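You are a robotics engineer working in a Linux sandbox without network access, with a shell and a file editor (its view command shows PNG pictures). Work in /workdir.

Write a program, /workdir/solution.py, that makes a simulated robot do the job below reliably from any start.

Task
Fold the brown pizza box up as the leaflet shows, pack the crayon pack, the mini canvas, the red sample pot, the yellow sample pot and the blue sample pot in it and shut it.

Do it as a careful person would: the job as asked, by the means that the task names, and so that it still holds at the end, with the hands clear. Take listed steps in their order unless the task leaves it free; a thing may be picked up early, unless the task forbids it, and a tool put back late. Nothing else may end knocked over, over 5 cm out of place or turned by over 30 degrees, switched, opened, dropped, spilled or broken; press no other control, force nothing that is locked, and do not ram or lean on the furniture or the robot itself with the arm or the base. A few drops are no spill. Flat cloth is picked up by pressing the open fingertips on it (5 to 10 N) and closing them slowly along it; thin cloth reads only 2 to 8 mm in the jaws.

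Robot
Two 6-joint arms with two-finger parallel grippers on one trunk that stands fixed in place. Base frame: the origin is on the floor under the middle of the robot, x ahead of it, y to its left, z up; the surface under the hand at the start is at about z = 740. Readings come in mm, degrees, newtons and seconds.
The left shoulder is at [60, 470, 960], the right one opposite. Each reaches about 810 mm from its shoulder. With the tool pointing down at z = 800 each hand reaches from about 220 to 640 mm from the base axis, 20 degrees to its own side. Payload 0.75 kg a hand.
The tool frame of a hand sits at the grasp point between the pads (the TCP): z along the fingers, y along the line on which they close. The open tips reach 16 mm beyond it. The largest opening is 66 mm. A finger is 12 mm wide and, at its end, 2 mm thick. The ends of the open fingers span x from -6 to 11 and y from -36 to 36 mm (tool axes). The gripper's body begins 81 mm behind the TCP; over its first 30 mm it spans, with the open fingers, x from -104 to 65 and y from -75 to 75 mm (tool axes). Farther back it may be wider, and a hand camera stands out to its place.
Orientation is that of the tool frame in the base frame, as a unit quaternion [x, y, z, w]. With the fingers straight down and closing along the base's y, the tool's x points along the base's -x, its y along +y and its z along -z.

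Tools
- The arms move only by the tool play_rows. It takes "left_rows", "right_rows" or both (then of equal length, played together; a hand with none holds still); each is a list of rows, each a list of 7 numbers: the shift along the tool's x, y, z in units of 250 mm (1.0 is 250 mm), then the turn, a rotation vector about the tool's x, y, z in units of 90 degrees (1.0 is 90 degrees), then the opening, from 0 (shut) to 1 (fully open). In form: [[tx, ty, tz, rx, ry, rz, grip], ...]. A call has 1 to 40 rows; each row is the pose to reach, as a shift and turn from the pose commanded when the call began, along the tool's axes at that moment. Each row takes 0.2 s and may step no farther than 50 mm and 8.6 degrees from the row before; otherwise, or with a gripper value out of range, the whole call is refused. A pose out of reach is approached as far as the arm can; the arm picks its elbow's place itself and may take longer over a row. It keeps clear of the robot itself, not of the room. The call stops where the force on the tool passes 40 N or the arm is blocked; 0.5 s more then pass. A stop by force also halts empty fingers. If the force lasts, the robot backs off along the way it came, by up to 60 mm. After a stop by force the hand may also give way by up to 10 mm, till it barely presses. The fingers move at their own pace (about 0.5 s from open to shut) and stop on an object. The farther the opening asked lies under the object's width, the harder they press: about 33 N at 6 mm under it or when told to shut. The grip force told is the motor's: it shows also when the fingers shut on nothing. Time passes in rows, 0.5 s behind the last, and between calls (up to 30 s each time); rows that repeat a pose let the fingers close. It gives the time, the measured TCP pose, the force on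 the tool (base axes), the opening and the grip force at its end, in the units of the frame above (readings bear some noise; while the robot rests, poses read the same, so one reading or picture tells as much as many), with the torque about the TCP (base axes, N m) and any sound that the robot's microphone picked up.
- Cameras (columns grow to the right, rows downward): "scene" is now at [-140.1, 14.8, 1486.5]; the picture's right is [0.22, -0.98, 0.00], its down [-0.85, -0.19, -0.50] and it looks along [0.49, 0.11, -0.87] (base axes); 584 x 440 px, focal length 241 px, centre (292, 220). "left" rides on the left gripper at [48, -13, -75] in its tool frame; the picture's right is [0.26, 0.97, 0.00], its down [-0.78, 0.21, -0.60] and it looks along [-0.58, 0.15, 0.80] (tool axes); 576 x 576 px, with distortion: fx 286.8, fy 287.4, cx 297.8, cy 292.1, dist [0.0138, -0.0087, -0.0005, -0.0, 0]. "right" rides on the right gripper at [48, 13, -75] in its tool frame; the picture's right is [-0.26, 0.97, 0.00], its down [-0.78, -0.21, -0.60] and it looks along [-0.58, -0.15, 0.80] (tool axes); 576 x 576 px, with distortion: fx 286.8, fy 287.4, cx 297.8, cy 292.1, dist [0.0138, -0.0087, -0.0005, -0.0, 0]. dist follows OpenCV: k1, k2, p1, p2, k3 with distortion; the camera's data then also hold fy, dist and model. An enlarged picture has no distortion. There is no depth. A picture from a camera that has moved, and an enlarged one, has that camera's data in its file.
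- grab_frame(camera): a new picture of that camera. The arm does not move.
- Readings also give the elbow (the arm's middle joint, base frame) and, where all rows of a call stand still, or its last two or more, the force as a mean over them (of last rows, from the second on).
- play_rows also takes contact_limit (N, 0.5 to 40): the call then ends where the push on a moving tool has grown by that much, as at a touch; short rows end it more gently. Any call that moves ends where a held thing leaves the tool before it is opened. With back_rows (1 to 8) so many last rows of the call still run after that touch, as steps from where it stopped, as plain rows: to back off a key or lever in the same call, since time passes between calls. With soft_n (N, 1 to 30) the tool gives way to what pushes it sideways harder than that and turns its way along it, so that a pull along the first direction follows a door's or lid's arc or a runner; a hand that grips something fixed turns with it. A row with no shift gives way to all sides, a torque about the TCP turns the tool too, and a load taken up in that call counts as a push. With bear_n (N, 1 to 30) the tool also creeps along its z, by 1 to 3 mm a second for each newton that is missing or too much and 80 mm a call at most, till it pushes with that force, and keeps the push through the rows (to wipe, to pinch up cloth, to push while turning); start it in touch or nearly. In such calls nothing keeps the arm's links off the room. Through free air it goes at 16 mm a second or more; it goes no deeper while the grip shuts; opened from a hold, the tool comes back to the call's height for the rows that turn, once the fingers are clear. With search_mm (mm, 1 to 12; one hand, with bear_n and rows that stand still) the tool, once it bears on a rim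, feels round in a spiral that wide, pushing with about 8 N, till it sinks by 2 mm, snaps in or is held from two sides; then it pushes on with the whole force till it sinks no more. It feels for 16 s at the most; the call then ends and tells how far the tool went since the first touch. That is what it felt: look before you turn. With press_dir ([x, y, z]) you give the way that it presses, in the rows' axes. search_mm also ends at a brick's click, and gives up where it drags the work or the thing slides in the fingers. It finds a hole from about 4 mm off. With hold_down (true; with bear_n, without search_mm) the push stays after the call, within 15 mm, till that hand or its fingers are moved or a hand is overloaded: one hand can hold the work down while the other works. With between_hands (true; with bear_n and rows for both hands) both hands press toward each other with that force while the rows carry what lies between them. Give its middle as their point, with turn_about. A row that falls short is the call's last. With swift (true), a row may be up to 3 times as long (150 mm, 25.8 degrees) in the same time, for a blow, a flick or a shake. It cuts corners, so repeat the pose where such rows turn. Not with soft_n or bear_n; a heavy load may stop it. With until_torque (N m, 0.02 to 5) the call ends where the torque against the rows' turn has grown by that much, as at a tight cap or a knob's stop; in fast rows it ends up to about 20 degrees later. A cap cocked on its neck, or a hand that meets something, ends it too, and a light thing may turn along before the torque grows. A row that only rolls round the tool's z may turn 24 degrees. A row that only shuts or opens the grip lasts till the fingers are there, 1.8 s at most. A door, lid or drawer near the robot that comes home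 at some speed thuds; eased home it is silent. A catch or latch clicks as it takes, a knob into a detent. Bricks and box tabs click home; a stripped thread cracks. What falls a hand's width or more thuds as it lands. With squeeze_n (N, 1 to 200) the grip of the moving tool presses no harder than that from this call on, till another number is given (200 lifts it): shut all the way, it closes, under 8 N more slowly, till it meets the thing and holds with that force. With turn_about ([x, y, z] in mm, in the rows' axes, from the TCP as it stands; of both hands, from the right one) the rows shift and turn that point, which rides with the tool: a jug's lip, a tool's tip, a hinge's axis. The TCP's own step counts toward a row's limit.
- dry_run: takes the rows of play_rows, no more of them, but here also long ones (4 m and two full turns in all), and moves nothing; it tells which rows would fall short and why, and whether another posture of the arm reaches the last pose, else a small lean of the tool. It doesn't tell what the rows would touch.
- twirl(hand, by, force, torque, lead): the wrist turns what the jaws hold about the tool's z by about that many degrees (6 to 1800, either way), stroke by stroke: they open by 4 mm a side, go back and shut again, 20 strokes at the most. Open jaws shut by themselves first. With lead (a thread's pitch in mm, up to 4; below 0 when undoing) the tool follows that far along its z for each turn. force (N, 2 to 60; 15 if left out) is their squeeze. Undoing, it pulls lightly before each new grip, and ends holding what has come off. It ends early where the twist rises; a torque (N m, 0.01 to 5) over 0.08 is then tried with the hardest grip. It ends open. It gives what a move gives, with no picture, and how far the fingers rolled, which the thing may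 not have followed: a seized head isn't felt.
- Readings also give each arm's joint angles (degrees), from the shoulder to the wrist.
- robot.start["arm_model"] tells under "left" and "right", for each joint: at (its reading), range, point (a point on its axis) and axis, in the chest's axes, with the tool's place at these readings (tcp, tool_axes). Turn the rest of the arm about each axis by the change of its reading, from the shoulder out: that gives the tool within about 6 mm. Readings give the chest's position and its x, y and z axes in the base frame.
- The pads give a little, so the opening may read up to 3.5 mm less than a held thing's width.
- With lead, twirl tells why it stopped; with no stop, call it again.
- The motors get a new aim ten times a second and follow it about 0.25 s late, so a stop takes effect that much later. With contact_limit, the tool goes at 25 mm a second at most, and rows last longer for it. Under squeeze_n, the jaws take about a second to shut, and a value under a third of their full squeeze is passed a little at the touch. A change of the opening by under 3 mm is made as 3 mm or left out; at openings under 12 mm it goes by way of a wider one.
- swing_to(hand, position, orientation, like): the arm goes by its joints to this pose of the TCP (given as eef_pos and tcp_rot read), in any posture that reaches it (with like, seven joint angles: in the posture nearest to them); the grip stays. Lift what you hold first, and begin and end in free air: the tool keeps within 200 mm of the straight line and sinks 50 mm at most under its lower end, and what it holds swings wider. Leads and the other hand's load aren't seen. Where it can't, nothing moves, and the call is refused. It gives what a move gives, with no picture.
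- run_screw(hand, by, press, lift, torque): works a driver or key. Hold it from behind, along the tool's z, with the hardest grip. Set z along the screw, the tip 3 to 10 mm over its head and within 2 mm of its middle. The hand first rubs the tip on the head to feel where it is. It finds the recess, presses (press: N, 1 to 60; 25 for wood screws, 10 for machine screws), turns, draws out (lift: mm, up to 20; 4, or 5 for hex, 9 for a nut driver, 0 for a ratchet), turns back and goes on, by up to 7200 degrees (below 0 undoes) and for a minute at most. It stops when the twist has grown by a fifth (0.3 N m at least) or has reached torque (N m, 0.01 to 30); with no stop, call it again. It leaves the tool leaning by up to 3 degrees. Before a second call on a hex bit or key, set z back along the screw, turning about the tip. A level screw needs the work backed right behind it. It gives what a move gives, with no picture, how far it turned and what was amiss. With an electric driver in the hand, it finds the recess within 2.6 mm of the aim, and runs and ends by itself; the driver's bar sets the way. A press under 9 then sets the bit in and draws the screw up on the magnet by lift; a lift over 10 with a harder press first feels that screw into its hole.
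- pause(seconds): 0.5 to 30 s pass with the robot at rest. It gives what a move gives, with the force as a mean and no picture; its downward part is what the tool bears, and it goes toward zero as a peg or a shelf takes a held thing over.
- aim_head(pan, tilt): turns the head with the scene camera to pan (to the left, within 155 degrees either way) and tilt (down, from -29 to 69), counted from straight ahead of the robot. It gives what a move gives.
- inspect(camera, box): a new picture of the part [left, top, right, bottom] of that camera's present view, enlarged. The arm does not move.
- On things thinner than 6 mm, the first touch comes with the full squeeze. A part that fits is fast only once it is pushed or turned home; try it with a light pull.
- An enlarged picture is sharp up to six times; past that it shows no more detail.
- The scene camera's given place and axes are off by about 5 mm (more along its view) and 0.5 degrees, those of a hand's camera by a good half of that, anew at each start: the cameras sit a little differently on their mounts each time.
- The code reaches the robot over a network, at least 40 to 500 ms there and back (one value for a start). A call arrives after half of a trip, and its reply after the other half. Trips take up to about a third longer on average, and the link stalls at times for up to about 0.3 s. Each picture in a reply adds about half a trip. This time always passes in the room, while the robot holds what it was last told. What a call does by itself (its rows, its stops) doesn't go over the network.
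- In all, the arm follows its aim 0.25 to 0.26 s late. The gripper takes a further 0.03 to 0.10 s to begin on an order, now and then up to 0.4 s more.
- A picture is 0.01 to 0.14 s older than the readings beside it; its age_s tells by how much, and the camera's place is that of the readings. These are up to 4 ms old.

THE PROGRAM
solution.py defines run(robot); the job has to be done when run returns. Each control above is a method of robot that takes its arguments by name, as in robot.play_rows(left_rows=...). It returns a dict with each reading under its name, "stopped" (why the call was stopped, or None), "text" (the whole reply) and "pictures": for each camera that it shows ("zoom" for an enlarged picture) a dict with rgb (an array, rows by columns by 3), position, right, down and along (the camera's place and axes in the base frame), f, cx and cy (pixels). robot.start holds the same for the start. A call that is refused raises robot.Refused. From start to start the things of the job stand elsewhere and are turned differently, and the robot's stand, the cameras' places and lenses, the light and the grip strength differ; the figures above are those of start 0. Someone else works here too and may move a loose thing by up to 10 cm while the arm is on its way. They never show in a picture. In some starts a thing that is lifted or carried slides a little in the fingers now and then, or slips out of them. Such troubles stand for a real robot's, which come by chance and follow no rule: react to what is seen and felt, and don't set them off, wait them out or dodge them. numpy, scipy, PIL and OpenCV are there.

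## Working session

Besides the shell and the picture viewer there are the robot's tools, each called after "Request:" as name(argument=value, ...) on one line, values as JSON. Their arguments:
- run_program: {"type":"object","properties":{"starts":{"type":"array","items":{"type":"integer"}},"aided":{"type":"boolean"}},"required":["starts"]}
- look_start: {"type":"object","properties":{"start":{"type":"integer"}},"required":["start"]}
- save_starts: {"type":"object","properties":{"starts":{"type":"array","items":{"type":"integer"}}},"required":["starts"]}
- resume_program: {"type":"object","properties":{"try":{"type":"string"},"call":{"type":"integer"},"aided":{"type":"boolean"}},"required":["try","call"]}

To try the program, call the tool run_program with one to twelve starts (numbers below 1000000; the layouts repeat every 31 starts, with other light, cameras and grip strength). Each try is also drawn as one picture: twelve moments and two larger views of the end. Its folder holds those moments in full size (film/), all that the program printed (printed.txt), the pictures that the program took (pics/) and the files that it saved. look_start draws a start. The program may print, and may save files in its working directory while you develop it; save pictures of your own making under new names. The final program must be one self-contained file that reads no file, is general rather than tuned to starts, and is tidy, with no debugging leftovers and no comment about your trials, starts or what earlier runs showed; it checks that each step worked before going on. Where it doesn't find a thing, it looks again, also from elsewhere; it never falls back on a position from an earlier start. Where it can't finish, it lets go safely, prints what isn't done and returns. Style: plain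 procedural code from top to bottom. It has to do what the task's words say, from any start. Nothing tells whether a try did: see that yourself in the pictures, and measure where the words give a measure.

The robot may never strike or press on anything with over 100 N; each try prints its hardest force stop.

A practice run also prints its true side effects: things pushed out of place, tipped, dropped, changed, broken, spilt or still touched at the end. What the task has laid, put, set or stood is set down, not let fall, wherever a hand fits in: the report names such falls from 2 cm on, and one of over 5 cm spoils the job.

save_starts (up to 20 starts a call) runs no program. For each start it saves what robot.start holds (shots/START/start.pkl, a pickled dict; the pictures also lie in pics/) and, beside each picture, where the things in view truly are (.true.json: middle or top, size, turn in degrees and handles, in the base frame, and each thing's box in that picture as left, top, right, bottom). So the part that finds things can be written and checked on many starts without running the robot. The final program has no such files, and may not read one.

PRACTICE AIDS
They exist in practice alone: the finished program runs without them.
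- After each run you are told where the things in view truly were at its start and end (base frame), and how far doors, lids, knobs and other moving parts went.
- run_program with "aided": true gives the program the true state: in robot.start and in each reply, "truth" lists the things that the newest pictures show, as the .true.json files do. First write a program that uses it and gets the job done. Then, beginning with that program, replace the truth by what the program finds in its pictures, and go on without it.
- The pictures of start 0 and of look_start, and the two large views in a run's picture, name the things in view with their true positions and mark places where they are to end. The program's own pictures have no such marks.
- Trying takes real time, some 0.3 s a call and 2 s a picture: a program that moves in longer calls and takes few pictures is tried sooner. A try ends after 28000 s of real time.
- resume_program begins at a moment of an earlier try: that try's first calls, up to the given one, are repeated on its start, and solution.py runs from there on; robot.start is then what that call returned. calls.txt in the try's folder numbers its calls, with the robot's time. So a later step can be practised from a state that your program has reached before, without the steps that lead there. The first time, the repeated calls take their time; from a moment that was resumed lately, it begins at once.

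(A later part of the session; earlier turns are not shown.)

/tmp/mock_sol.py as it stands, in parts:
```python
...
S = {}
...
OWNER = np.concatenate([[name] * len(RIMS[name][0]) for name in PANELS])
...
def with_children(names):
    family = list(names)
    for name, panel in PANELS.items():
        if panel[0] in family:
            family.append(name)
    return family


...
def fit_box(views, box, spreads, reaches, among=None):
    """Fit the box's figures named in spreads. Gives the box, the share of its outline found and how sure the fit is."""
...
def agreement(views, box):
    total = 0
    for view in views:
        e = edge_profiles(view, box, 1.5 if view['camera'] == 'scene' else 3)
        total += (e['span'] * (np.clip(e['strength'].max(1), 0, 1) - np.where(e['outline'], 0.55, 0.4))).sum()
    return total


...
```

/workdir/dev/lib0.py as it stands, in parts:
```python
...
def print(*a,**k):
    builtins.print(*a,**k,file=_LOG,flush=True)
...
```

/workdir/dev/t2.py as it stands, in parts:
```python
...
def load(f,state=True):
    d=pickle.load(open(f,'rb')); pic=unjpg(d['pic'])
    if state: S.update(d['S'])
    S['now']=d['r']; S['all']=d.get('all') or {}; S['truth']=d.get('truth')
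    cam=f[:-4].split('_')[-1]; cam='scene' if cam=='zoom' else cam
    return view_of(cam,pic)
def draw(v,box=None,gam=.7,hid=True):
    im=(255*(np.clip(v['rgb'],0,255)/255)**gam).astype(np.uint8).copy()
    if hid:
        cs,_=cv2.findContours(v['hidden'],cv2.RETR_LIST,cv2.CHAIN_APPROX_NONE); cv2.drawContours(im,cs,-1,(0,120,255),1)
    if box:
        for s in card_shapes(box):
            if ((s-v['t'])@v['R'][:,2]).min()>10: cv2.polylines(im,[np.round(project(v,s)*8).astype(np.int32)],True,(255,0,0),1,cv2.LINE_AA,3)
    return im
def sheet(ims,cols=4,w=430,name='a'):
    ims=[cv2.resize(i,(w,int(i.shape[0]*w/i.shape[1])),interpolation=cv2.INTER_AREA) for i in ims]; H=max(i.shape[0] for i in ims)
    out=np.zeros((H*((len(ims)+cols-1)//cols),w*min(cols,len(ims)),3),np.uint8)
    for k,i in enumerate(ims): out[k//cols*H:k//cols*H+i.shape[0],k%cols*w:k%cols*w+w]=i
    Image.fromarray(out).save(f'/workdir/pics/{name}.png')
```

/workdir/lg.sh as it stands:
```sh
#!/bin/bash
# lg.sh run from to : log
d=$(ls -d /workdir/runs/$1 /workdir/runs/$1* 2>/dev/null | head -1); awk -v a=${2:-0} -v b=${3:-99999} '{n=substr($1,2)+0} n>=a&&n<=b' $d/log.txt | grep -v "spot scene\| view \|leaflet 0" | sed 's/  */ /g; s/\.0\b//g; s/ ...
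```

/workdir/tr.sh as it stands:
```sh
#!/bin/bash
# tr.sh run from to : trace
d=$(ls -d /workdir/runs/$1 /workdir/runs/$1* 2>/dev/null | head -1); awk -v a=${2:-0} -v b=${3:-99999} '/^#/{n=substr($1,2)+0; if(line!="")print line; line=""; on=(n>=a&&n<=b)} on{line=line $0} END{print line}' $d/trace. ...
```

```bash
cd /workdir; ./lg.sh 086_start65 300 400 | tail -50; ./tr.sh 086_start65 318 360 | cut -c1-220
```

```text
#306 703s see [391.4 50.4 -0.1] 0.98 [-2.6 4.4 -0.1] {front=(45.7 44.4)}
#307 703s plan roll [391.4 50.4 -0.1] (far wing [390 -45 0] 11) least 11
#307 703s STEP roll
#308 703s see [391.4 50.2 -0.2] 0.98 [-2.6 4.2 -0.2]
#326 745s STOP stopped in row 3 (right hand): the held thing left the tool; the commanded pose is now the measured one
#334 755s see [392 50.5 0.3] 0.97 [-3 4.5 0.3] {front=(90 89.5) top=(89.7 82.9)}
#336 764s >> heard: click, click
#338 766s plan far wing [392 50.5 0.3] (far wing [390 -45 0] 11) least 11
#341 776s travel left None 0 13 need 3.7 got 6.4
#344 783s spot right yellow sample pot 0.92 [515.4 -146.6] 0
#347 790s take yellow sample pot right height 0.68 width 32.8 tilt 0 to [502 -188.6 0]
#351 797s put r err [-1.9 -0.8 1.7] tipz 6.8 F [-3.9 -2.6 -0.8] g 32.8
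#355 801s spot right yellow sample pot 0.94 [499.4 -188] 0
#358 812s travel left 220 80 12 need 5.4 got 5.1
#358 812s HITCH far wing there is no clear way for the left hand
#360 815s see [390.9 51.3 0.2] 0.95 [-3.1 4.3 0.2]
#361 815s plan far wing [390.9 51.3 0.2] (far wing [390 -45 0] 11) least 11
#364 829s travel left 220 80 12 need 5.4 got 5.1
#364 829s HITCH far wing there is no clear way for the left hand
#366 832s see [391 51.2 0.2] 0.95 [-3 4.2 0.2]
#367 832s plan far wing [391 51.2 0.2] (far wing [390 -45 0] 11) least 11
#369 844s travel left 220 80 12 need 5.4 got 5.1
#369 844s HITCH far wing there is no clear way for the left hand
#371 848s see [391 51.3 0.2] 0.97 [-3 4.3 0.2]
#372 848s plan far wing [391 51.3 0.2] (far wing [390 -45 0] 11) least 11
#374 860s travel left 220 80 12 need 5.4 got 5.1
#374 860s HITCH far wing there is no clear way for the left hand
#376 863s see [391.1 51.2 0.2] 0.98 [-2.9 4.2 0.2]
#377 863s plan far wing [391.1 51.2 0.2] (far wing [390 -45 0] 11) least 11
#379 876s travel left 220 80 12 need 5.4 got 5.1
#379 876s HITCH far wing there is no clear way for the left hand
#381 879s see [391 51.3 0.2] 0.98 [-3 4.3 0.2]
#382 879s plan far wing [391 51.3 0.2] (far wing [390 -45 0] 11) least 11
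#385 893s travel left 220 80 12 need 5.4 got 5.1
#385 893s HITCH far wing there is no clear way for the left hand
#387 896s see [391 51.2 0.2] 0.98 [-3 4.2 0.2]
#388 896s plan far wing [391 51.2 0.2] (far wing [390 -45 0] 11) least 11
#391 910s travel left 220 80 12 need 5.4 got 5.1
#391 910s HITCH far wing there is no clear way for the left hand
#393 914s see [391 51.2 0.2] 0.98 [-3 4.2 0.2]
#394 914s plan far wing [391 51.2 0.2] (far wing [390 -45 0] 11) least 11
#396 926s travel left 220 80 12 need 5.4 got 5.1
#396 926s HITCH far wing there is no clear way for the left hand
#398 929s see [391 51.2 0.2] 0.98 [-3 4.2 0.2]
#398 929s GAVE UP the lid's far wing does not stand
#318 roll_front {front=86.4 top=83.5 near fe=93.7 far side=88.4 far fe=94.6} r tip [1.7 -87.5 42.7] err [-1.3 -0.5 -4.1] F [1.5 1.8 1.2] g 35.2
#319 roll_front {front=88.7 top=88.6 inner=10.2} r tip [1.9 -85.6 41.1] err [-1.1 0.6 -1.3] F [-1.4 0.2 2.5] g 32.5
#320 roll_front {near fe=91 far fe=91.4} r tip [2.5 -82.8 35.2] err [-0.5 -3.7 -4.5] F [1.7 0.2 -0.2] g 49.8
#321 roll_front {top=100.3} r tip [1.5 -76.8 27.2] err [-1.5 -1.7 -1.4] F [-2.6 -1.6 1.2] g 52.8
#322 roll_front {inner=27.6} r tip [1.7 -77.8 16.8] err [-1.3 -0.5 -2.1] F [3.4 4.4 0.4] g 47
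#323 roll_front {inner=44.1} r tip [1.4 -81.2 9.2] err [-1.6 -0.2 -2.9] F [2.4 4 0.9] g 36.5
#324 roll_front {inner=53.7} r tip [1 -83.8 2.6] err [-2 0.3 -4.4] F [5.2 6.5 -1.2] g 28
#325 roll_front {top=92.8 inner=72.6} r tip [0.8 -87.7 3] err [-2.2 -0.1 -4] F [0.6 1.5 0.6] g 19
#326 roll_front {top=73.2 inner=105.5 x=395} r tip [2.5 -93 3.7] err [-0.5 -2.4 -4.3] F [-0.6 -0.4 -1.2] g 9.5
#329 roll_front r tip [2.8 -93.6 3.9] err [-0.2 -3 -4.1] F [-0.2 -1.2 -0.3] g 5.5
#330 roll_front {top=82 inner=98.4} r tip [1.2 -94.1 2.3] err [-1.8 -2 -4.7] F [1.8 1.9 6] g 7
#331 roll_front {inner=96.2} r tip [2.5 -92.8 14.1] err [-0.5 -0.7 0.1] F [-3 -3.7 -0.5] g 24.5
#332 roll_front {near side=89.1} r tip [3.9 -91.5 103.1] err [0.9 0.6 3.1] F [-2 -1.9 -1] g 24.5
#335 travel r tip [-1.5 -88 99.9] err [-1.5 0.6 -0.1] F [1.5 1.6 0] g 0
#336 roll_front {top=89.8 inner=89.4} r tip [-1.5 -87.8 54.3] err [-1.5 0.8 0.8] F [0.6 1.6 18.5] g 0
#337 roll_front r tip [-1 -89.8 122.2] err [-1 -1.2 2.2] F [-2.4 -2.9 -1.1] g 0
#339 lift_off {x=394 y=47} l tip [2.7 52.5 82.5] err [1.3 -0.3 0.9] F [2.6 -2.2 -0.8] g 0
#340 lift_off r tip [-1.3 -89.6 134.3] err [-0.8 -0.6 0.3] F [3.9 3.8 0.5] g 0
#341 lift_off l tip [1.2 53.7 133.6] err [-1.4 0.9 -2] F [0.2 -1 -0.8] g 0
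#342 travel l tip [-100 508.9 234.5] err [-0.5 -1.1 0.5] F [-1.4 -1.2 -1.4] g 65.5
#343 travel r tip [126 -197.7 52.5] err [1 -0.9 2.5] F [-5.7 -3.7 -1.5] g 66
#345 carry r tip [126.2 -197.3 31.2] err [1.1 -1.2 1.2] F [-5.6 -3.5 -0.6] g 47
#346 steer r tip [125.4 -196.3 5.7] err [0.3 -0.2 0.7] F [-4.7 -3.1 -0.6] g 47
#347 carry r tip [125.5 -195.5 6.5] err [0.5 0.7 1.5] F [-3.7 -3 0.8] g 32.8
#348 carry r tip [124.3 -195.9 31.5] err [-0.8 0.2 1.5] F [1.3 1.4 0.2] g 32.8
#349 travel r tip [111.1 -238.3 29.8] err [-0.4 -0.2 -0.2] F [-1.4 0.4 -1.5] g 32.8
#350 set_down r tip [111.3 -238.1 21.9] err [-0.1 -0 1.3] F [2.3 1.7 0.5] g 32.8
#351 set_down r tip [109.5 -238.9 6.8] err [-2 -0.8 1.7] F [-3.9 -2.6 -0.8] g 32.8
#352 set_down r tip [110.4 -238.2 8.1] err [-1 -0.2 3] F [-4.1 -3.1 0.2] g 41.8
#353 set_down r tip [111.5 -238 31.5] err [-0 0.1 1.5] F [-0.9 -1.2 -2.3] g 41.8
#354 set_down r tip [111.4 -237.3 70.5] err [-0.1 0.8 0.5] F [0.6 0.3 -1] g 41.8
#356 lift_off r tip [110.8 -237.6 137.3] err [-0.6 -0.3 3.3] F [-3.5 -1.4 -1.5] g 53.8
#357 travel r tip [-106.6 -501.7 235.8] err [-2.3 -1.7 1.8] F [-0.2 -1.3 -0.1] g 65.8
#358 travel r tip [2.2 -12.5 70.4] err [0.2 -1 -0.3] F [-1.1 -1 -0.8] g 0
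#359 lift_off r tip [1.8 -13.5 134.2] err [-0.5 -1 -0.1] F [-2 -3 -1.2] g 0
```

```bash
cd /workdir; ./lg.sh 086_start68 150 400 | tail -40; ./tr.sh 086_start68 176 206 | cut -c1-220; grep "spot.*yellow" runs/086_start68/log.txt | tail -30
```

```text
#161 378s see [382.6 97.8 -8.5] 0.88 [2.6 -5.2 -0.5] { far side=(85 85.3) far be=(89.5 89.3)}
#162 378s plan near be [382.6 97.8 -8.5] (far wing [330 -25 -12] 8) least 8
#162 378s STEP near be
#163 378s see [382.4 97.8 -8.5] 0.9 [2.4 -4.2 -0.5]
#180 428s see [382.3 97.2 -8.5] 0.83 [3.3 -4.8 -0.5] {near side=(84.7 85) near be=(91.5 91.1)}
#181 428s plan far fe [382.3 97.2 -8.5] (far wing [330 -25 -12] 8) least 8
#183 444s travel right None 0 18 need -22 got -18.5
#184 449s slide yellow sample pot right [480.6 -60.4 0] [0 -15 0]
#185 449s spot right yellow sample pot 0.46 [492.6 -79.5] 0
#185 449s spot right yellow sample pot 0.6 [510 -69] 0
#190 456s spot right yellow sample pot 0.62 [233.4 -254] 0
#192 459s spot right yellow sample pot 0.67 [301.1 -253.1] 0
#194 462s spot right yellow sample pot 0.67 [405.1 -238] 0
#196 464s spot right yellow sample pot 0.66 [479.1 -237.4] 0
#199 471s spot left yellow sample pot 0.64 [360.8 158.6] 0
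#201 473s spot left yellow sample pot 0.58 [323.4 164] 0
#203 476s spot left yellow sample pot 0.46 [465.5 426.6] 0
#205 479s spot left yellow sample pot 0.5 [522 316] 0
#205 479s GAVE UP the yellow sample pot is not to be seen
#176 fold_ear {near side=89.1 near be=153.3} l tip [-79.8 49.9 14.3] err [0.9 0.4 0.1] F [0.6 -1.6 -0.2] g 23.7
#178 fold_ear {near side=85 near be=91.1} l tip [-75.3 102.5 107.2] err [1.2 1.1 1.1] F [1.5 0.2 0] g 53.3
#182 lift_off l tip [-75.5 103.7 135.6] err [-0.2 0.5 0.4] F [0.1 0 -0.5] g 65.3
#183 travel l tip [-159.9 443.4 234.6] err [0.1 -0.6 0.6] F [0.7 0.1 0] g 65.3
#184 travel {far side=77.2 x=397 y=75 yaw=-3} r tip [120.4 -137.1 57.5] err [-0.6 0.2 2.8] F [-1 -0.6 0.4] g 66
#188 lift_off r tip [120.4 -136.9 135.6] err [-0 0.2 1.2] F [-2.4 -1.6 -1.8] g 66
#189 travel r tip [-60.6 -390.3 193.7] err [0.2 1.4 -0.3] F [1.1 1.3 0.8] g 66
#191 travel r tip [45.6 -364 195.8] err [-0.7 -1.1 1.8] F [-2.5 -2.4 -1.2] g 66
#193 travel r tip [-71.2 -206.4 200.4] err [-2.5 0.4 6.4] F [-2.4 -4.5 -0.5] g 66
#195 travel r tip [35.9 -181.8 195.9] err [-0.2 0 1.9] F [0.2 -0.1 0.6] g 66
#197 travel r tip [-11.1 -554.7 234.3] err [-1.1 0.1 0.3] F [-0.2 -0.3 -0.3] g 66
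#198 travel l tip [-136.1 132.3 195.4] err [-1.6 2.1 1.4] F [-0.4 0.9 -0.3] g 65.3
#200 travel l tip [-24.5 136.2 194.6] err [0.3 1.9 0.6] F [-1.1 0.4 -0.6] g 65.3
#202 travel l tip [-185 302.9 195.4] err [1.2 1.8 1.4] F [0.7 -0.1 0] g 65.3
#204 travel l tip [-68.9 313.3 193.8] err [-0.9 1.1 -0.2] F [-2 0.1 -2.8] g 65.3
#47 113s spot scene yellow sample pot 0.97 [480.6 -60.4] 0.0
#48 113s spot scene yellow sample pot 0.96 [480.6 -60.4] 0.0
#71 171s spot scene yellow sample pot 0.1 [490.0 -48.7] 0.0
#71 171s spot scene yellow sample pot 0.49 [570.6 70.5] 0.0
#110 261s spot scene yellow sample pot 0.0 [480.6 -60.4] 0.0
#110 261s spot scene yellow sample pot 0.43 [344.3 -89.2] 0.0
#137 319s spot scene yellow sample pot 0.07 [457.3 -74.0] 0.0
#137 319s spot scene yellow sample pot 0.49 [416.0 -99.0] 0.0
#162 378s spot scene yellow sample pot 0.07 [496.4 -39.9] 0.0
#162 378s spot scene yellow sample pot 0.5 [570.6 70.5] 0.0
#181 428s spot scene yellow sample pot 0.06 [498.0 -42.4] 0.0
#181 428s spot scene yellow sample pot 0.5 [570.6 70.5] 0.0
#185 449s spot right yellow sample pot 0.46 [492.6 -79.5] 0.0
#185 449s spot right yellow sample pot 0.6 [510.0 -69.0] 0.0
#186 449s spot scene yellow sample pot 0.49 [702.6 152.7] 0.0
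#187 449s spot scene yellow sample pot 0.61 [527.4 154.1] 0.0
#190 456s spot right yellow sample pot 0.62 [233.4 -254.0] 0.0
#192 459s spot right yellow sample pot 0.67 [301.1 -253.1] 0.0
#194 462s spot right yellow sample pot 0.67 [405.1 -238.0] 0.0
#196 464s spot right yellow sample pot 0.66 [479.1 -237.4] 0.0
#199 471s spot left yellow sample pot 0.64 [360.8 158.6] 0.0
#201 473s spot left yellow sample pot 0.58 [323.4 164.0] 0.0
#203 476s spot left yellow sample pot 0.46 [465.5 426.6] 0.0
#205 479s spot left yellow sample pot 0.5 [522.0 316.0] 0.0
```

```bash
cd /workdir; ls runs/086_start68 | head -30; ls runs/086_start68/*.pkl | tail -12; cat dev/v1.py
```

```text
calls.txt
film
film.png
log.txt
pics
printed.txt
solution.py
trace.txt
v0004_scene.pkl
v0005_zoom.pkl
v0006_zoom.pkl
v0008_left.pkl
v0010_left.pkl
v0012_left.pkl
v0014_left.pkl
v0016_left.pkl
v0018_left.pkl
v0020_left.pkl
v0022_left.pkl
v0024_left.pkl
v0026_left.pkl
v0029_right.pkl
v0031_right.pkl
v0033_right.pkl
v0035_right.pkl
v0037_right.pkl
v0039_right.pkl
v0041_right.pkl
v0043_right.pkl
v0045_zoom.pkl
runs/086_start68/v0181_zoom.pkl
runs/086_start68/v0185_right.pkl
runs/086_start68/v0186_zoom.pkl
runs/086_start68/v0187_zoom.pkl
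runs/086_start68/v0190_right.pkl
runs/086_start68/v0192_right.pkl
runs/086_start68/v0194_right.pkl
runs/086_start68/v0196_right.pkl
runs/086_start68/v0199_left.pkl
runs/086_start68/v0201_left.pkl
runs/086_start68/v0203_left.pkl
runs/086_start68/v0205_left.pkl
import sys
ARGS=sys.argv[1:]
exec(open('/workdir/dev/t2.py').read())
d=sorted(glob.glob(f'/workdir/runs/{ARGS[0]}*'))[0]; ims=[]
for a in ARGS[1:]:
    for f in sorted(glob.glob(f'{d}/v{int(a):04d}_*.pkl')):
        v=load(f); im=draw(v,S.get('box') if not os.environ.get('NB') else None,hid=False)
        if not os.environ.get('NB'):
          for h in HANDS:
            for s in(-1,1):
                p,R=forward(h,v['joints'][h]+S['offset'][h]); pts=np.array([[x,s*v['width'][h]/2,16] for x in(-3,9)])@R.T+p
                if ((pts-v['t'])@v['R'][:,2]).min()>10: cv2.polylines(im,[np.round(project(v,pts)*8).astype(np.int32)],False,(0,255,0),1,cv2.LINE_AA,3)
        cv2.putText(im,a,(5,20),0,.7,(255,255,0),2); ims.append(im)
sheet(ims,int(os.environ.get('C',3)),int(os.environ.get('W',560)))
```

```bash
cd /workdir; grep -n "room\|leaflet" runs/086_start68/log.txt | head; C=3 W=500 python3 dev/v1.py 086_start68 181 185 187 195 196 201; python3 - <<'E'
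import pickle
d=pickle.load(open('/workdir/runs/086_start68/v0185_right.pkl','rb'))
for k,v in d['all'].items():
    if 'box ' not in k: print(k, v.get('centre'), v.get('yaw'))
print(d['S']['things'])
E
```

```text
1:#6 4s leaflet 0.87
2:#6 4s room (117.7 -231.3 650.7) [568.5 207.7 -2.5]
22:#46 113s leaflet 0.88
23:#46 113s room (118.7 -233.3 636.7) [567.9 199.7 -2.5]
box [397.0, 75.0, 741.0] -3.0
crayon pack [395.0, -192.0, 748.0] 90.0
mini canvas [265.0, -140.0, 748.0] -103.0
red sample pot [486.0, -133.0, 749.0] 113.0
yellow sample pot [508.0, -62.0, 749.0] 130.0
blue sample pot [604.0, -63.0, 749.0] 13.0
{'mini canvas': array([ 265.23347491, -136.75811024,  264.3       ]), 'red sample pot': array([ 471.1       , -137.92354405,    0.        ]), 'yellow sample pot': array([480.6       , -60.42354405,   0.        ]), 'blue sample pot': array([606.        , -69.32354405,   0.        ]), 'crayon pack': array([ 395.5073302 , -197.42349927,   90.        ])}
```

View /workdir/pics/a.png

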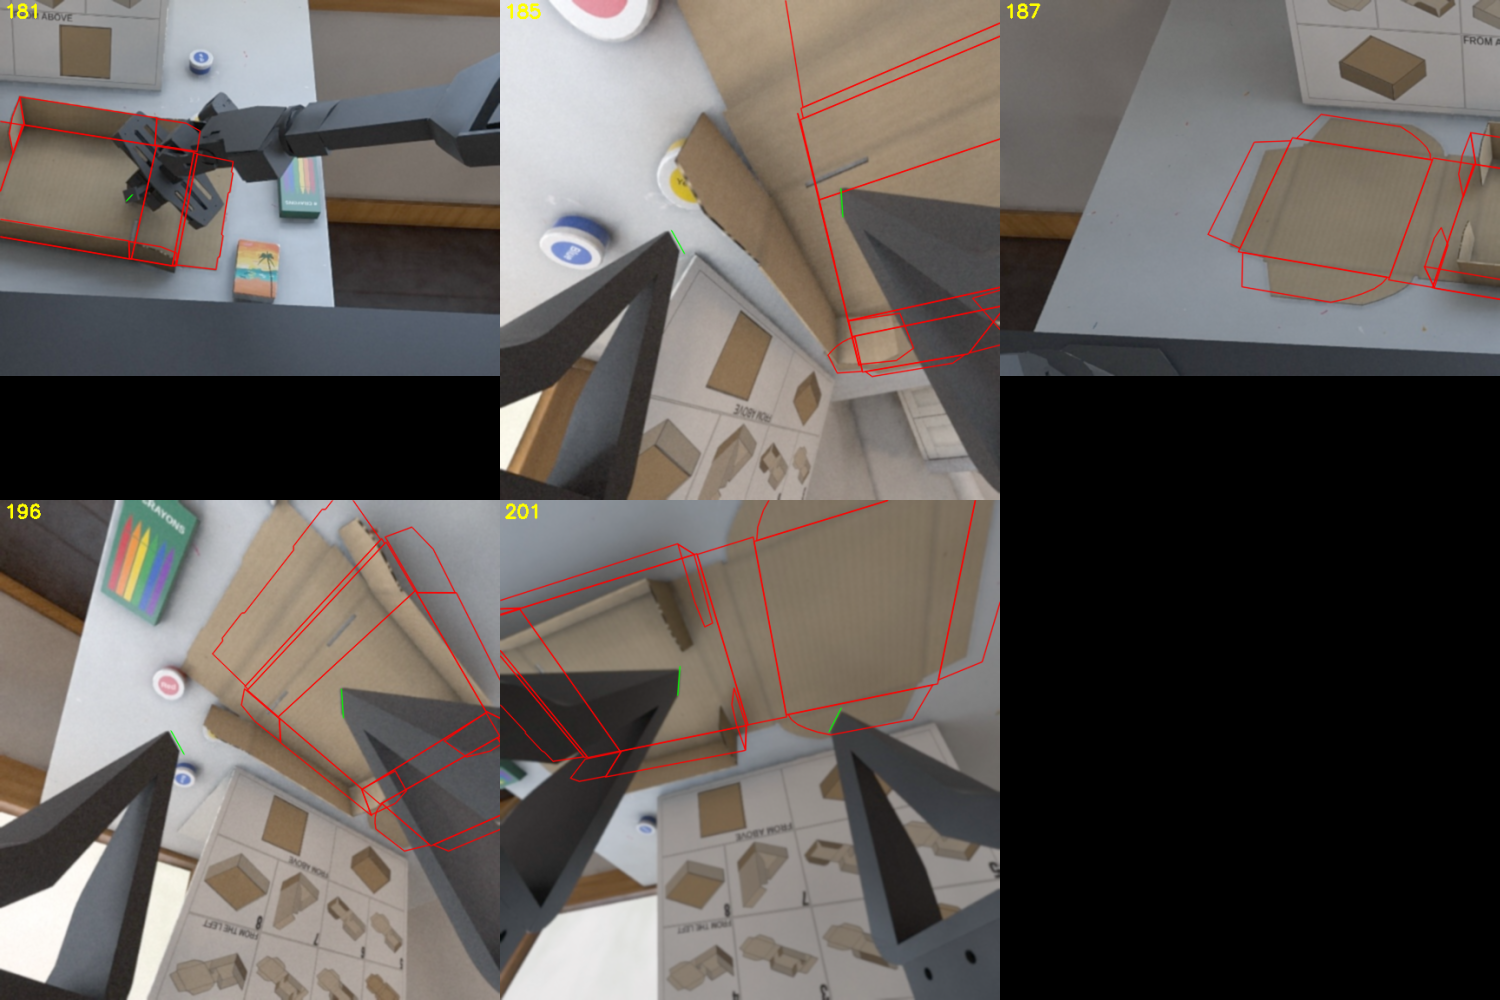

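```bash
cd /workdir; ./lg.sh 086_start68 44 140 | grep -v "see \|feel" | head -30; echo; ./lg.sh 086_start77 440 562 | grep -v "plan\|STEP" | tail -42
```

```text
#45 113s calibrated 0.24 0.98 {x=329.8 y=180.7 yaw=16} {left=[-0.4 -0.2 0.6 2.6 -2.6 1.3] right=[-0.3 0 0.1 -0.7 0.8 1.5]} {scene=[0 0.4 0.2 6.5 1.5 -8.1] left=[-0.3 -0 -0.1 -2.8 0.8 -2] right=[-0.2 0
#46 113s room (118.7 -233.3 636.7) [567.9 199.7 -2.5]
#48 113s plan far side [329.8 180.7 16] (near side [380 100 -8] 7) (far wing [330 -25 -12] 8) least 7
#48 113s STEP far side
#51 132s pin r err [-0.2 0.8 1.6] tipz 0.65 F [-0.8 0.1 27.2] g 0
#71 171s plan near side [328.7 181 16.6] (near side [380 100 -8] 7) (far wing [330 -25 -12] 8) least 7
#76 192s spot right crayon pack 0.91 [372.4 -114.8] 196.8
#79 200s take crayon pack right height 0.3 width 48.9 tilt 0 to [394 -195.3 90]
#83 212s put r err [-0.6 -0.7 1] tipz 5.8 F [0.1 0.5 -0.1] g 48.9
#87 216s spot right crayon pack 0.86 [394.6 -196.8] 90
#109 261s dragged (right left) [327.9 180.1 16.8] [380 100 -8] [379 100 -7.1]
#110 261s plan near side [379 100 -7.1] (far wing [330 -25 -12] 8) least 6
#110 261s STEP near side
#116 280s pin r err [-0.2 1.9 1.8] tipz 0.84 F [1.9 4.4 24.8] g 0
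#137 319s plan far be [382.8 98 -8.6] (far wing [330 -25 -12] 8) least 8
#137 319s STEP far be

#443 961s see [388.9 -47.4 -0.1] 0.99 [7.9 3.6 0.9]
#452 984s see [388.5 -47.9 -0] 0.98 [8.5 4.1 1] {back=(14.7 -0) near wing=(95.7 89.8)}
#461 1016s see [387.9 -48.2 -0.2] 0.9 [7.9 3.8 0.8] {back=(24.3 26.1) lid=(0 -1.5)}
#463 1016s see [387.9 -48.1 -0.3] 0.9 [7.9 3.9 0.7]
#467 1032s spot right crayon pack 0.88 [585.1 -137.6] 129.3
#470 1040s take crayon pack right height 1.66 width 0 tilt 24 to [363.8 -78 89.7]
#470 1040s HITCH pack the crayon pack is not in the fingers
#472 1043s see [387.9 -48 -0.2] 0.9 [7.9 4 0.8]
#477 1054s spot right crayon pack 0.53 [401.9 -352] 3.2
#479 1058s spot right crayon pack 0.83 [673.9 -108.7] 130.4
#481 1058s see [388 -47.9 -0.2] 0.9 [8 4.1 0.8]
#484 1066s spot right mini canvas 0.88 [499.9 -231.2] 118.9
#487 1072s take mini canvas right height 0.27 width 50.2 tilt 12 to [354.1 -9.8 89.8]
#491 1086s put r err [-0.4 0.9 0.6] tipz 7.7 F [1.1 1.7 0.5] g 50.2
#495 1091s spot right mini canvas 0.86 [352.6 -8.3] 270.7
#497 1091s see [387.9 -47.7 -0.2] 0.89 [7.9 4.3 0.8]
#501 1105s spot right red sample pot 0.84 [400 -277.9] 0
#504 1112s take red sample pot right height 0.3 width 32.8 tilt 0 to [439.7 -89.9 89.8]
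#508 1121s put r err [-0.4 -0.1 0.8] tipz 7.2 F [-1 -0.4 -0.6] g 32.8
#512 1126s spot right red sample pot 0.82 [439.7 -89.4] 0
#514 1126s see [387.9 -47.8 -0.2] 0.9 [7.9 4.2 0.8]
#518 1136s spot right yellow sample pot 0.98 [632.9 -236.7] 0
#523 1145s take yellow sample pot right height 2.6 width 32.8 tilt 12 to [442 -40.1 89.8]
#527 1155s put r err [-0.7 0.7 1] tipz 10.5 F [2.7 2.9 -0.5] g 32.8
#531 1159s spot right yellow sample pot 0.77 [440 -38.1] 0
#531 1159s spot right yellow sample pot 0.77 [440 -38.1] 0
#534 1159s see [387.9 -47.8 -0.2] 0.89 [7.9 4.2 0.8]
#538 1173s spot right blue sample pot 0.86 [274 -206.4] 0
#541 1179s take blue sample pot right height 0.21 width 32.8 tilt 12 to [418.1 2 89.8]
#545 1191s put r err [-0.8 -0.7 0.9] tipz 8 F [-0.3 -0.8 -0.1] g 32.8
#549 1195s spot right blue sample pot 0.88 [416.1 2] 0
#551 1195s see [387.9 -47.7 -0.2] 0.89 [7.9 4.3 0.8]
#553 1202s HITCH pack the crayon pack cannot be packed
#554 1202s see [387.9 -47.8 -0.2] 0.9 [7.9 4.2 0.8]
#556 1202s see [387.9 -47.8 -0.2] 0.9 [7.9 4.2 0.8]
#557 1202s HITCH pack the crayon pack cannot be packed
#558 1202s see [387.9 -47.8 -0.3] 0.91 [7.9 4.2 0.7]
#560 1202s see [387.9 -47.9 -0.3] 0.91 [7.9 4.1 0.7]
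#561 1202s HITCH pack the crayon pack cannot be packed
#562 1202s see [387.9 -47.8 -0.2] 0.91 [7.9 4.2 0.8]
```

```bash
cd /workdir; ./lg.sh 086_start87 100 430 | grep -v "plan\|feel" | cut -c1-150 | tail -60
```

```text
#139 318s dragged (right left) [421.9 132.8 -10.2] [430 70 -12] [430.3 72.4 -11.8]
#140 318s STEP near side
#145 334s see [430.4 72.3 -11.8] 0.93 [-5.6 7.3 0.2]
#146 339s pin r err [1.5 1.5 3.2] tipz 2.3 F [7.7 8 28.1] g 0
#147 339s see [431 73.2 -11.7] 0.93 [-6 7.2 0.3]
#155 354s see [432.9 72.1 -12.4] 0.95 [-5.1 7.1 0.6] {near side=(-1.31 0)}
#156 354s STEP near side
#157 354s see [432.2 71.8 -12.4] 0.92 [-5.8 6.8 0.6]
#166 374s see [436.9 69.6 -14.2] 0.94 [-5.1 6.6 0.8] {near side=(0 0)}
#167 374s STEP near side
#168 374s see [436.3 69.6 -14.1] 0.93 [-5.7 6.6 0.9]
#176 393s see [441.3 67.7 -16.1] 0.94 [-5.7 6.7 0.9] {near side=(0 0)}
#177 393s STEP near side
#178 393s see [440.7 67.5 -16] 0.94 [-5.3 6.5 1]
#187 413s see [440.8 67.7 -16.2] 0.98 [-5.2 6.7 0.8] {near side=(0 4.7)}
#188 413s STEP near side
#189 413s see [440.8 67.4 -16.1] 0.97 [-5.2 6.4 0.9]
#197 432s see [441 67.6 -16.4] 0.83 [-5 6.6 0.6] {near side=(29 25.8)}
#207 453s see [440.9 67.4 -16.5] 1 [-5.1 6.4 0.5] {near side=(85.9 85.2)}
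#208 453s STEP far be
#213 470s see [440.2 66.9 -16.5] 0.97 [-5.8 6.9 0.5]
#214 475s pin r err [0.3 0.5 3.4] tipz 2.4 F [-0.7 -0.1 26.9] g 0
#215 475s see [441.1 68.1 -16.5] 0.97 [-5.9 7.1 0.5]
#232 510s see [443.7 65.3 -18.5] 0.79 [-5.3 7.3 0.5] {far side=(80.9 85.3) far be=(57.9 59.5)}
#240 541s see [443.3 64.9 -18.4] 0.99 [-5.7 6.9 0.6]
#243 547s see [410.6 41.4 -12.6] 0.98 [-5.4 6.4 0.4]
#245 551s see [405 35.9 -9.5] 0.99 [-5 6.9 0.5]
#247 554s see [404.3 34.2 -8.2] 0.99 [-4.7 6.2 0.8]
#249 557s see [404.1 34.2 -8.1] 0.99 [-4.9 6.2 0.9]
#249 557s dragged (right left) [443.3 64.9 -18.4] [405 35 -8] [404.1 34.2 -8.1]
#250 557s STEP far be
#255 574s see [404.1 34.2 -8.1] 0.99 [-4.9 6.2 0.9]
#256 578s pin r err [1.3 1.5 3.2] tipz 2.3 F [1.7 0.2 29.4] g 0
#257 578s see [404.8 35.1 -8.2] 0.99 [-5.2 6.1 0.8]
#274 615s see [403.6 35 -7.7] 0.84 [-4.4 6 0.3] {far side=(81.1 85.3) far be=(90.1 91.2)}
#275 615s STEP near be
#276 615s see [403.4 35.1 -7.7] 0.99 [-4.6 6.1 0.3]
#293 657s see [403.5 34.8 -7.7] 0.88 [-4.5 6.8 0.3] {near side=(80.2 82.8) near be=(0 89.9)}
#294 657s STEP near be
#295 657s see [403.4 34.8 -7.7] 0.99 [-4.6 6.8 0.3] {near be=(0 89.9)}
#312 701s see [403.4 34.7 -7.7] 0.86 [-4.6 6.7 0.3] {near side=(80.3 81.6) near be=(0 92.9)}
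#313 701s STEP near be
#314 701s see [403.3 34.7 -7.7] 0.99 [-4.7 6.7 0.3] {near be=(0 92.8)}
#331 745s see [403.4 34.7 -7.7] 0.86 [-4.6 6.7 0.3] {near side=(80.2 80.7) near be=(0 93.4)}
#332 745s STEP near be
#333 745s see [403.2 34.7 -7.7] 0.99 [-4.8 6.7 0.3] {near be=(0 93.4)}
#350 789s see [403.3 34.6 -7.7] 0.85 [-4.7 6.6 0.3] {near side=(80.4 81.7) near be=(0 93.4)}
#351 789s STEP near be
#352 789s see [403.2 34.5 -7.7] 0.99 [-4.8 6.5 0.3] {near be=(0 93.4)}
#369 833s see [403.3 34.5 -7.7] 0.87 [-4.7 6.5 0.3] {near side=(80.2 81.7) near be=(0 93.7)}
#370 833s STEP near be
#371 833s see [403.1 34.5 -7.7] 0.99 [-4.9 6.5 0.3] {near be=(0 93.7)}
#388 881s see [403.3 34.5 -7.7] 0.86 [-4.7 6.5 0.3] {near side=(80.6 80.8) near be=(0 94.5)}
#389 881s STEP near be
#390 881s see [403.2 34.5 -7.7] 0.99 [-4.8 6.5 0.3] {near be=(0 94.5)}
#407 925s see [403.2 34.5 -7.7] 0.85 [-4.8 6.5 0.3] {near side=(80.3 81.1) near be=(0 94.5)}
#408 925s STEP near be
#409 925s see [403.1 34.4 -7.7] 0.99 [-4.9 6.4 0.3] {near be=(0 94.5)}
#426 968s see [403.2 34.5 -7.7] 0.86 [-4.8 6.5 0.3] {near side=(80.2 81.1) near be=(0 94.7)}
#426 968s GAVE UP the near be is not folded in
```

```bash
cd /workdir; ls runs/086_start87/v029[2-3]* runs/086_start77/v046[6-9]* runs/086_start77/v047[0-9]*; C=2 W=700 python3 dev/v1.py 086_start87 292 293; python3 - <<'E'
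import pickle,glob
for f in sorted(glob.glob('/workdir/runs/086_start77/v04[6-8]*.pkl')):
    d=pickle.load(open(f,'rb'))
    v=d['all']['crayon pack']; print(f[-18:], d['r']['time_s'], v.get('centre'), v.get('yaw'), 'crayon pack' in (d['truth'] or {}))
E
./tr.sh 086_start77 464 472
```

```text
runs/086_start77/v0467_right.pkl
runs/086_start77/v0472_zoom.pkl
runs/086_start77/v0473_zoom.pkl
runs/086_start77/v0474_zoom.pkl
runs/086_start77/v0477_right.pkl
runs/086_start77/v0479_right.pkl
runs/086_start87/v0292_zoom.pkl
runs/086_start87/v0293_left.pkl
t77/v0461_zoom.pkl 1015.8 [576.0, -143.0, 748.0] 129.0 True
t77/v0462_zoom.pkl 1015.8 [576.0, -143.0, 748.0] 129.0 True
t77/v0463_zoom.pkl 1015.8 [576.0, -143.0, 748.0] 129.0 True
t77/v0464_zoom.pkl 1015.8 [576.0, -143.0, 748.0] 129.0 True
77/v0467_right.pkl 1031.8 [576.0, -143.0, 748.0] 129.0 True
t77/v0472_zoom.pkl 1043.1 [660.0, -115.0, 748.0] 123.0 True
t77/v0473_zoom.pkl 1043.1 [660.0, -115.0, 748.0] 123.0 True
t77/v0474_zoom.pkl 1043.1 [660.0, -115.0, 748.0] 123.0 True
77/v0477_right.pkl 1054.0 [660.0, -115.0, 748.0] 123.0 True
77/v0479_right.pkl 1058.4 [660.0, -115.0, 748.0] 123.0 True
t77/v0480_zoom.pkl 1058.4 [660.0, -115.0, 748.0] 123.0 True
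t77/v0481_zoom.pkl 1058.4 [660.0, -115.0, 748.0] 123.0 True
t77/v0482_zoom.pkl 1058.4 [660.0, -115.0, 748.0] 123.0 True
77/v0484_right.pkl 1066.0 [660.0, -115.0, 748.0] 123.0 True
#465 travel l tip [-100.3 607.3 235] err [0.2 -0.4 1] F [0.4 0.6 -0.2] g 66.1
#466 travel r tip [203.1 -85.5 54.4] err [1 0.2 2.8] F [-5.1 -2.5 -0.4] g 65.5
#468 carry r tip [201.2 -86.9 31.3] err [-0.1 -1.3 -0.4] F [-2.1 -1.5 -1.2] g 65.5
#469 steer r tip [201.7 -86.6 8.3] err [0.4 -1 1.6] F [0.2 0.3 -0.7] g 65.5
#470 carry r tip [201.8 -86.1 8.8] err [0.5 -0.5 2.2] F [0.4 -0.8 0.2] g 0
#471 lift_off r tip [201.7 -85.1 89.9] err [-0.1 1 1.1] F [2.3 1.5 0.2] g 0
```

View /workdir/pics/a.png

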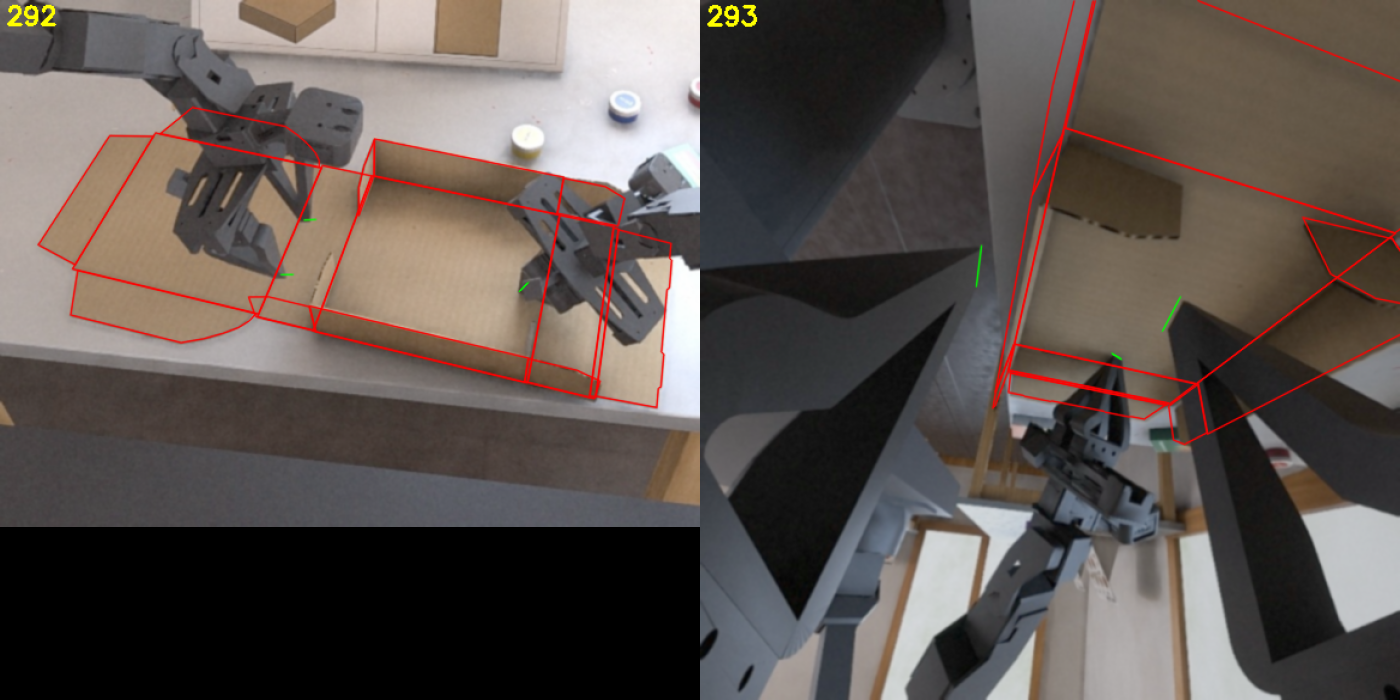

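```bash
cd /workdir; cat dev/t2.py; cat > /tmp/a.py <<'E'
exec(open('/workdir/dev/t2.py').read())
vs=[load('/workdir/runs/086_start87/v0292_zoom.pkl'),load('/workdir/runs/086_start87/v0293_left.pkl')]
box=S['box']; print(box)
place = dict(x=10., y=10., yaw=3.)
loose=('near back ear','near side')
box = fit_box(vs, box, place, (8, 5, 3), ~np.isin(OWNER, with_children(loose)))[0]
for side in (80,82.5,85,87.5):
  for v in vs:
    print(side, v['camera'], np.array([agreement([v],dict(box,**{'near side':side,'near back ear':a})) for a in (0,10,30,50,70,80,85,87.5,90,92.5,95,100)]).round(0))
ims=[draw(v,dict(box,**{'near side':82.8,'near back ear':89.9}),hid=False) for v in vs]
sheet(ims,2,750)
E
python3 /tmp/a.py
```

```text
import pickle,glob,json,sys,os,time
from PIL import Image
exec(open(os.environ.get('SOL','/workdir/solution.py')).read())
def log(*a):
    if VERB: print(*[_f(x) for x in a])
VERB=True
class Fake:
    class Refused(Exception): pass
    def __init__(s,start): s.start=start
def start_of(k):
    st0=pickle.load(open(f'/workdir/shots/{k}/start.pkl','rb')); begin(Fake(st0))
    T={t['name'].replace('brown pizza box','box'):t for t in json.load(open(f'/workdir/shots/{k}/pics/000_scene.true.json'))['things']}
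    return st0,T
def unjpg(pic):
    pic=dict(pic)
    if np.asarray(pic['rgb']).ndim<3: pic['rgb']=cv2.imdecode(pic['rgb'],1)
    return pic
def load(f,state=True):
    d=pickle.load(open(f,'rb')); pic=unjpg(d['pic'])
    if state: S.update(d['S'])
    S['now']=d['r']; S['all']=d.get('all') or {}; S['truth']=d.get('truth')
    cam=f[:-4].split('_')[-1]; cam='scene' if cam=='zoom' else cam
    return view_of(cam,pic)
def draw(v,box=None,gam=.7,hid=True):
    im=(255*(np.clip(v['rgb'],0,255)/255)**gam).astype(np.uint8).copy()
    if hid:
        cs,_=cv2.findContours(v['hidden'],cv2.RETR_LIST,cv2.CHAIN_APPROX_NONE); cv2.drawContours(im,cs,-1,(0,120,255),1)
    if box:
        for s in card_shapes(box):
            if ((s-v['t'])@v['R'][:,2]).min()>10: cv2.polylines(im,[np.round(project(v,s)*8).astype(np.int32)],True,(255,0,0),1,cv2.LINE_AA,3)
    return im
def sheet(ims,cols=4,w=430,name='a'):
    ims=[cv2.resize(i,(w,int(i.shape[0]*w/i.shape[1])),interpolation=cv2.INTER_AREA) for i in ims]; H=max(i.shape[0] for i in ims)
    out=np.zeros((H*((len(ims)+cols-1)//cols),w*min(cols,len(ims)),3),np.uint8)
    for k,i in enumerate(ims): out[k//cols*H:k//cols*H+i.shape[0],k%cols*w:k%cols*w+w]=i
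    Image.fromarray(out).save(f'/workdir/pics/{name}.png')
{'x': np.float64(403.36401140341593), 'y': np.float64(35.07117131729875), 'yaw': np.float64(-7.693018781331092), 'far side': np.float64(85.43715380506201), 'near side': np.float64(82.14998078213684), 'far back ear': np.float64(91.04585448683513)}
80 scene [743. 729. 736. 747. 763. 770. 803. 829. 818. 807. 791. 777.]
80 left [360. 301. 200. 188. 199. 225. 245. 251. 283. 282. 272. 217.]
82.5 scene [745. 733. 740. 755. 771. 772. 814. 831. 817. 809. 791. 773.]
82.5 left [365. 298. 191. 174. 206. 230. 250. 250. 277. 284. 283. 226.]
85 scene [696. 684. 690. 706. 719. 719. 767. 782. 761. 754. 739. 724.]
85 left [369. 284. 215. 208. 242. 277. 278. 301. 310. 339. 336. 307.]
87.5 scene [603. 586. 598. 610. 624. 628. 672. 682. 665. 654. 641. 621.]
87.5 left [311. 259. 201. 205. 241. 270. 275. 286. 310. 335. 331. 313.]
```

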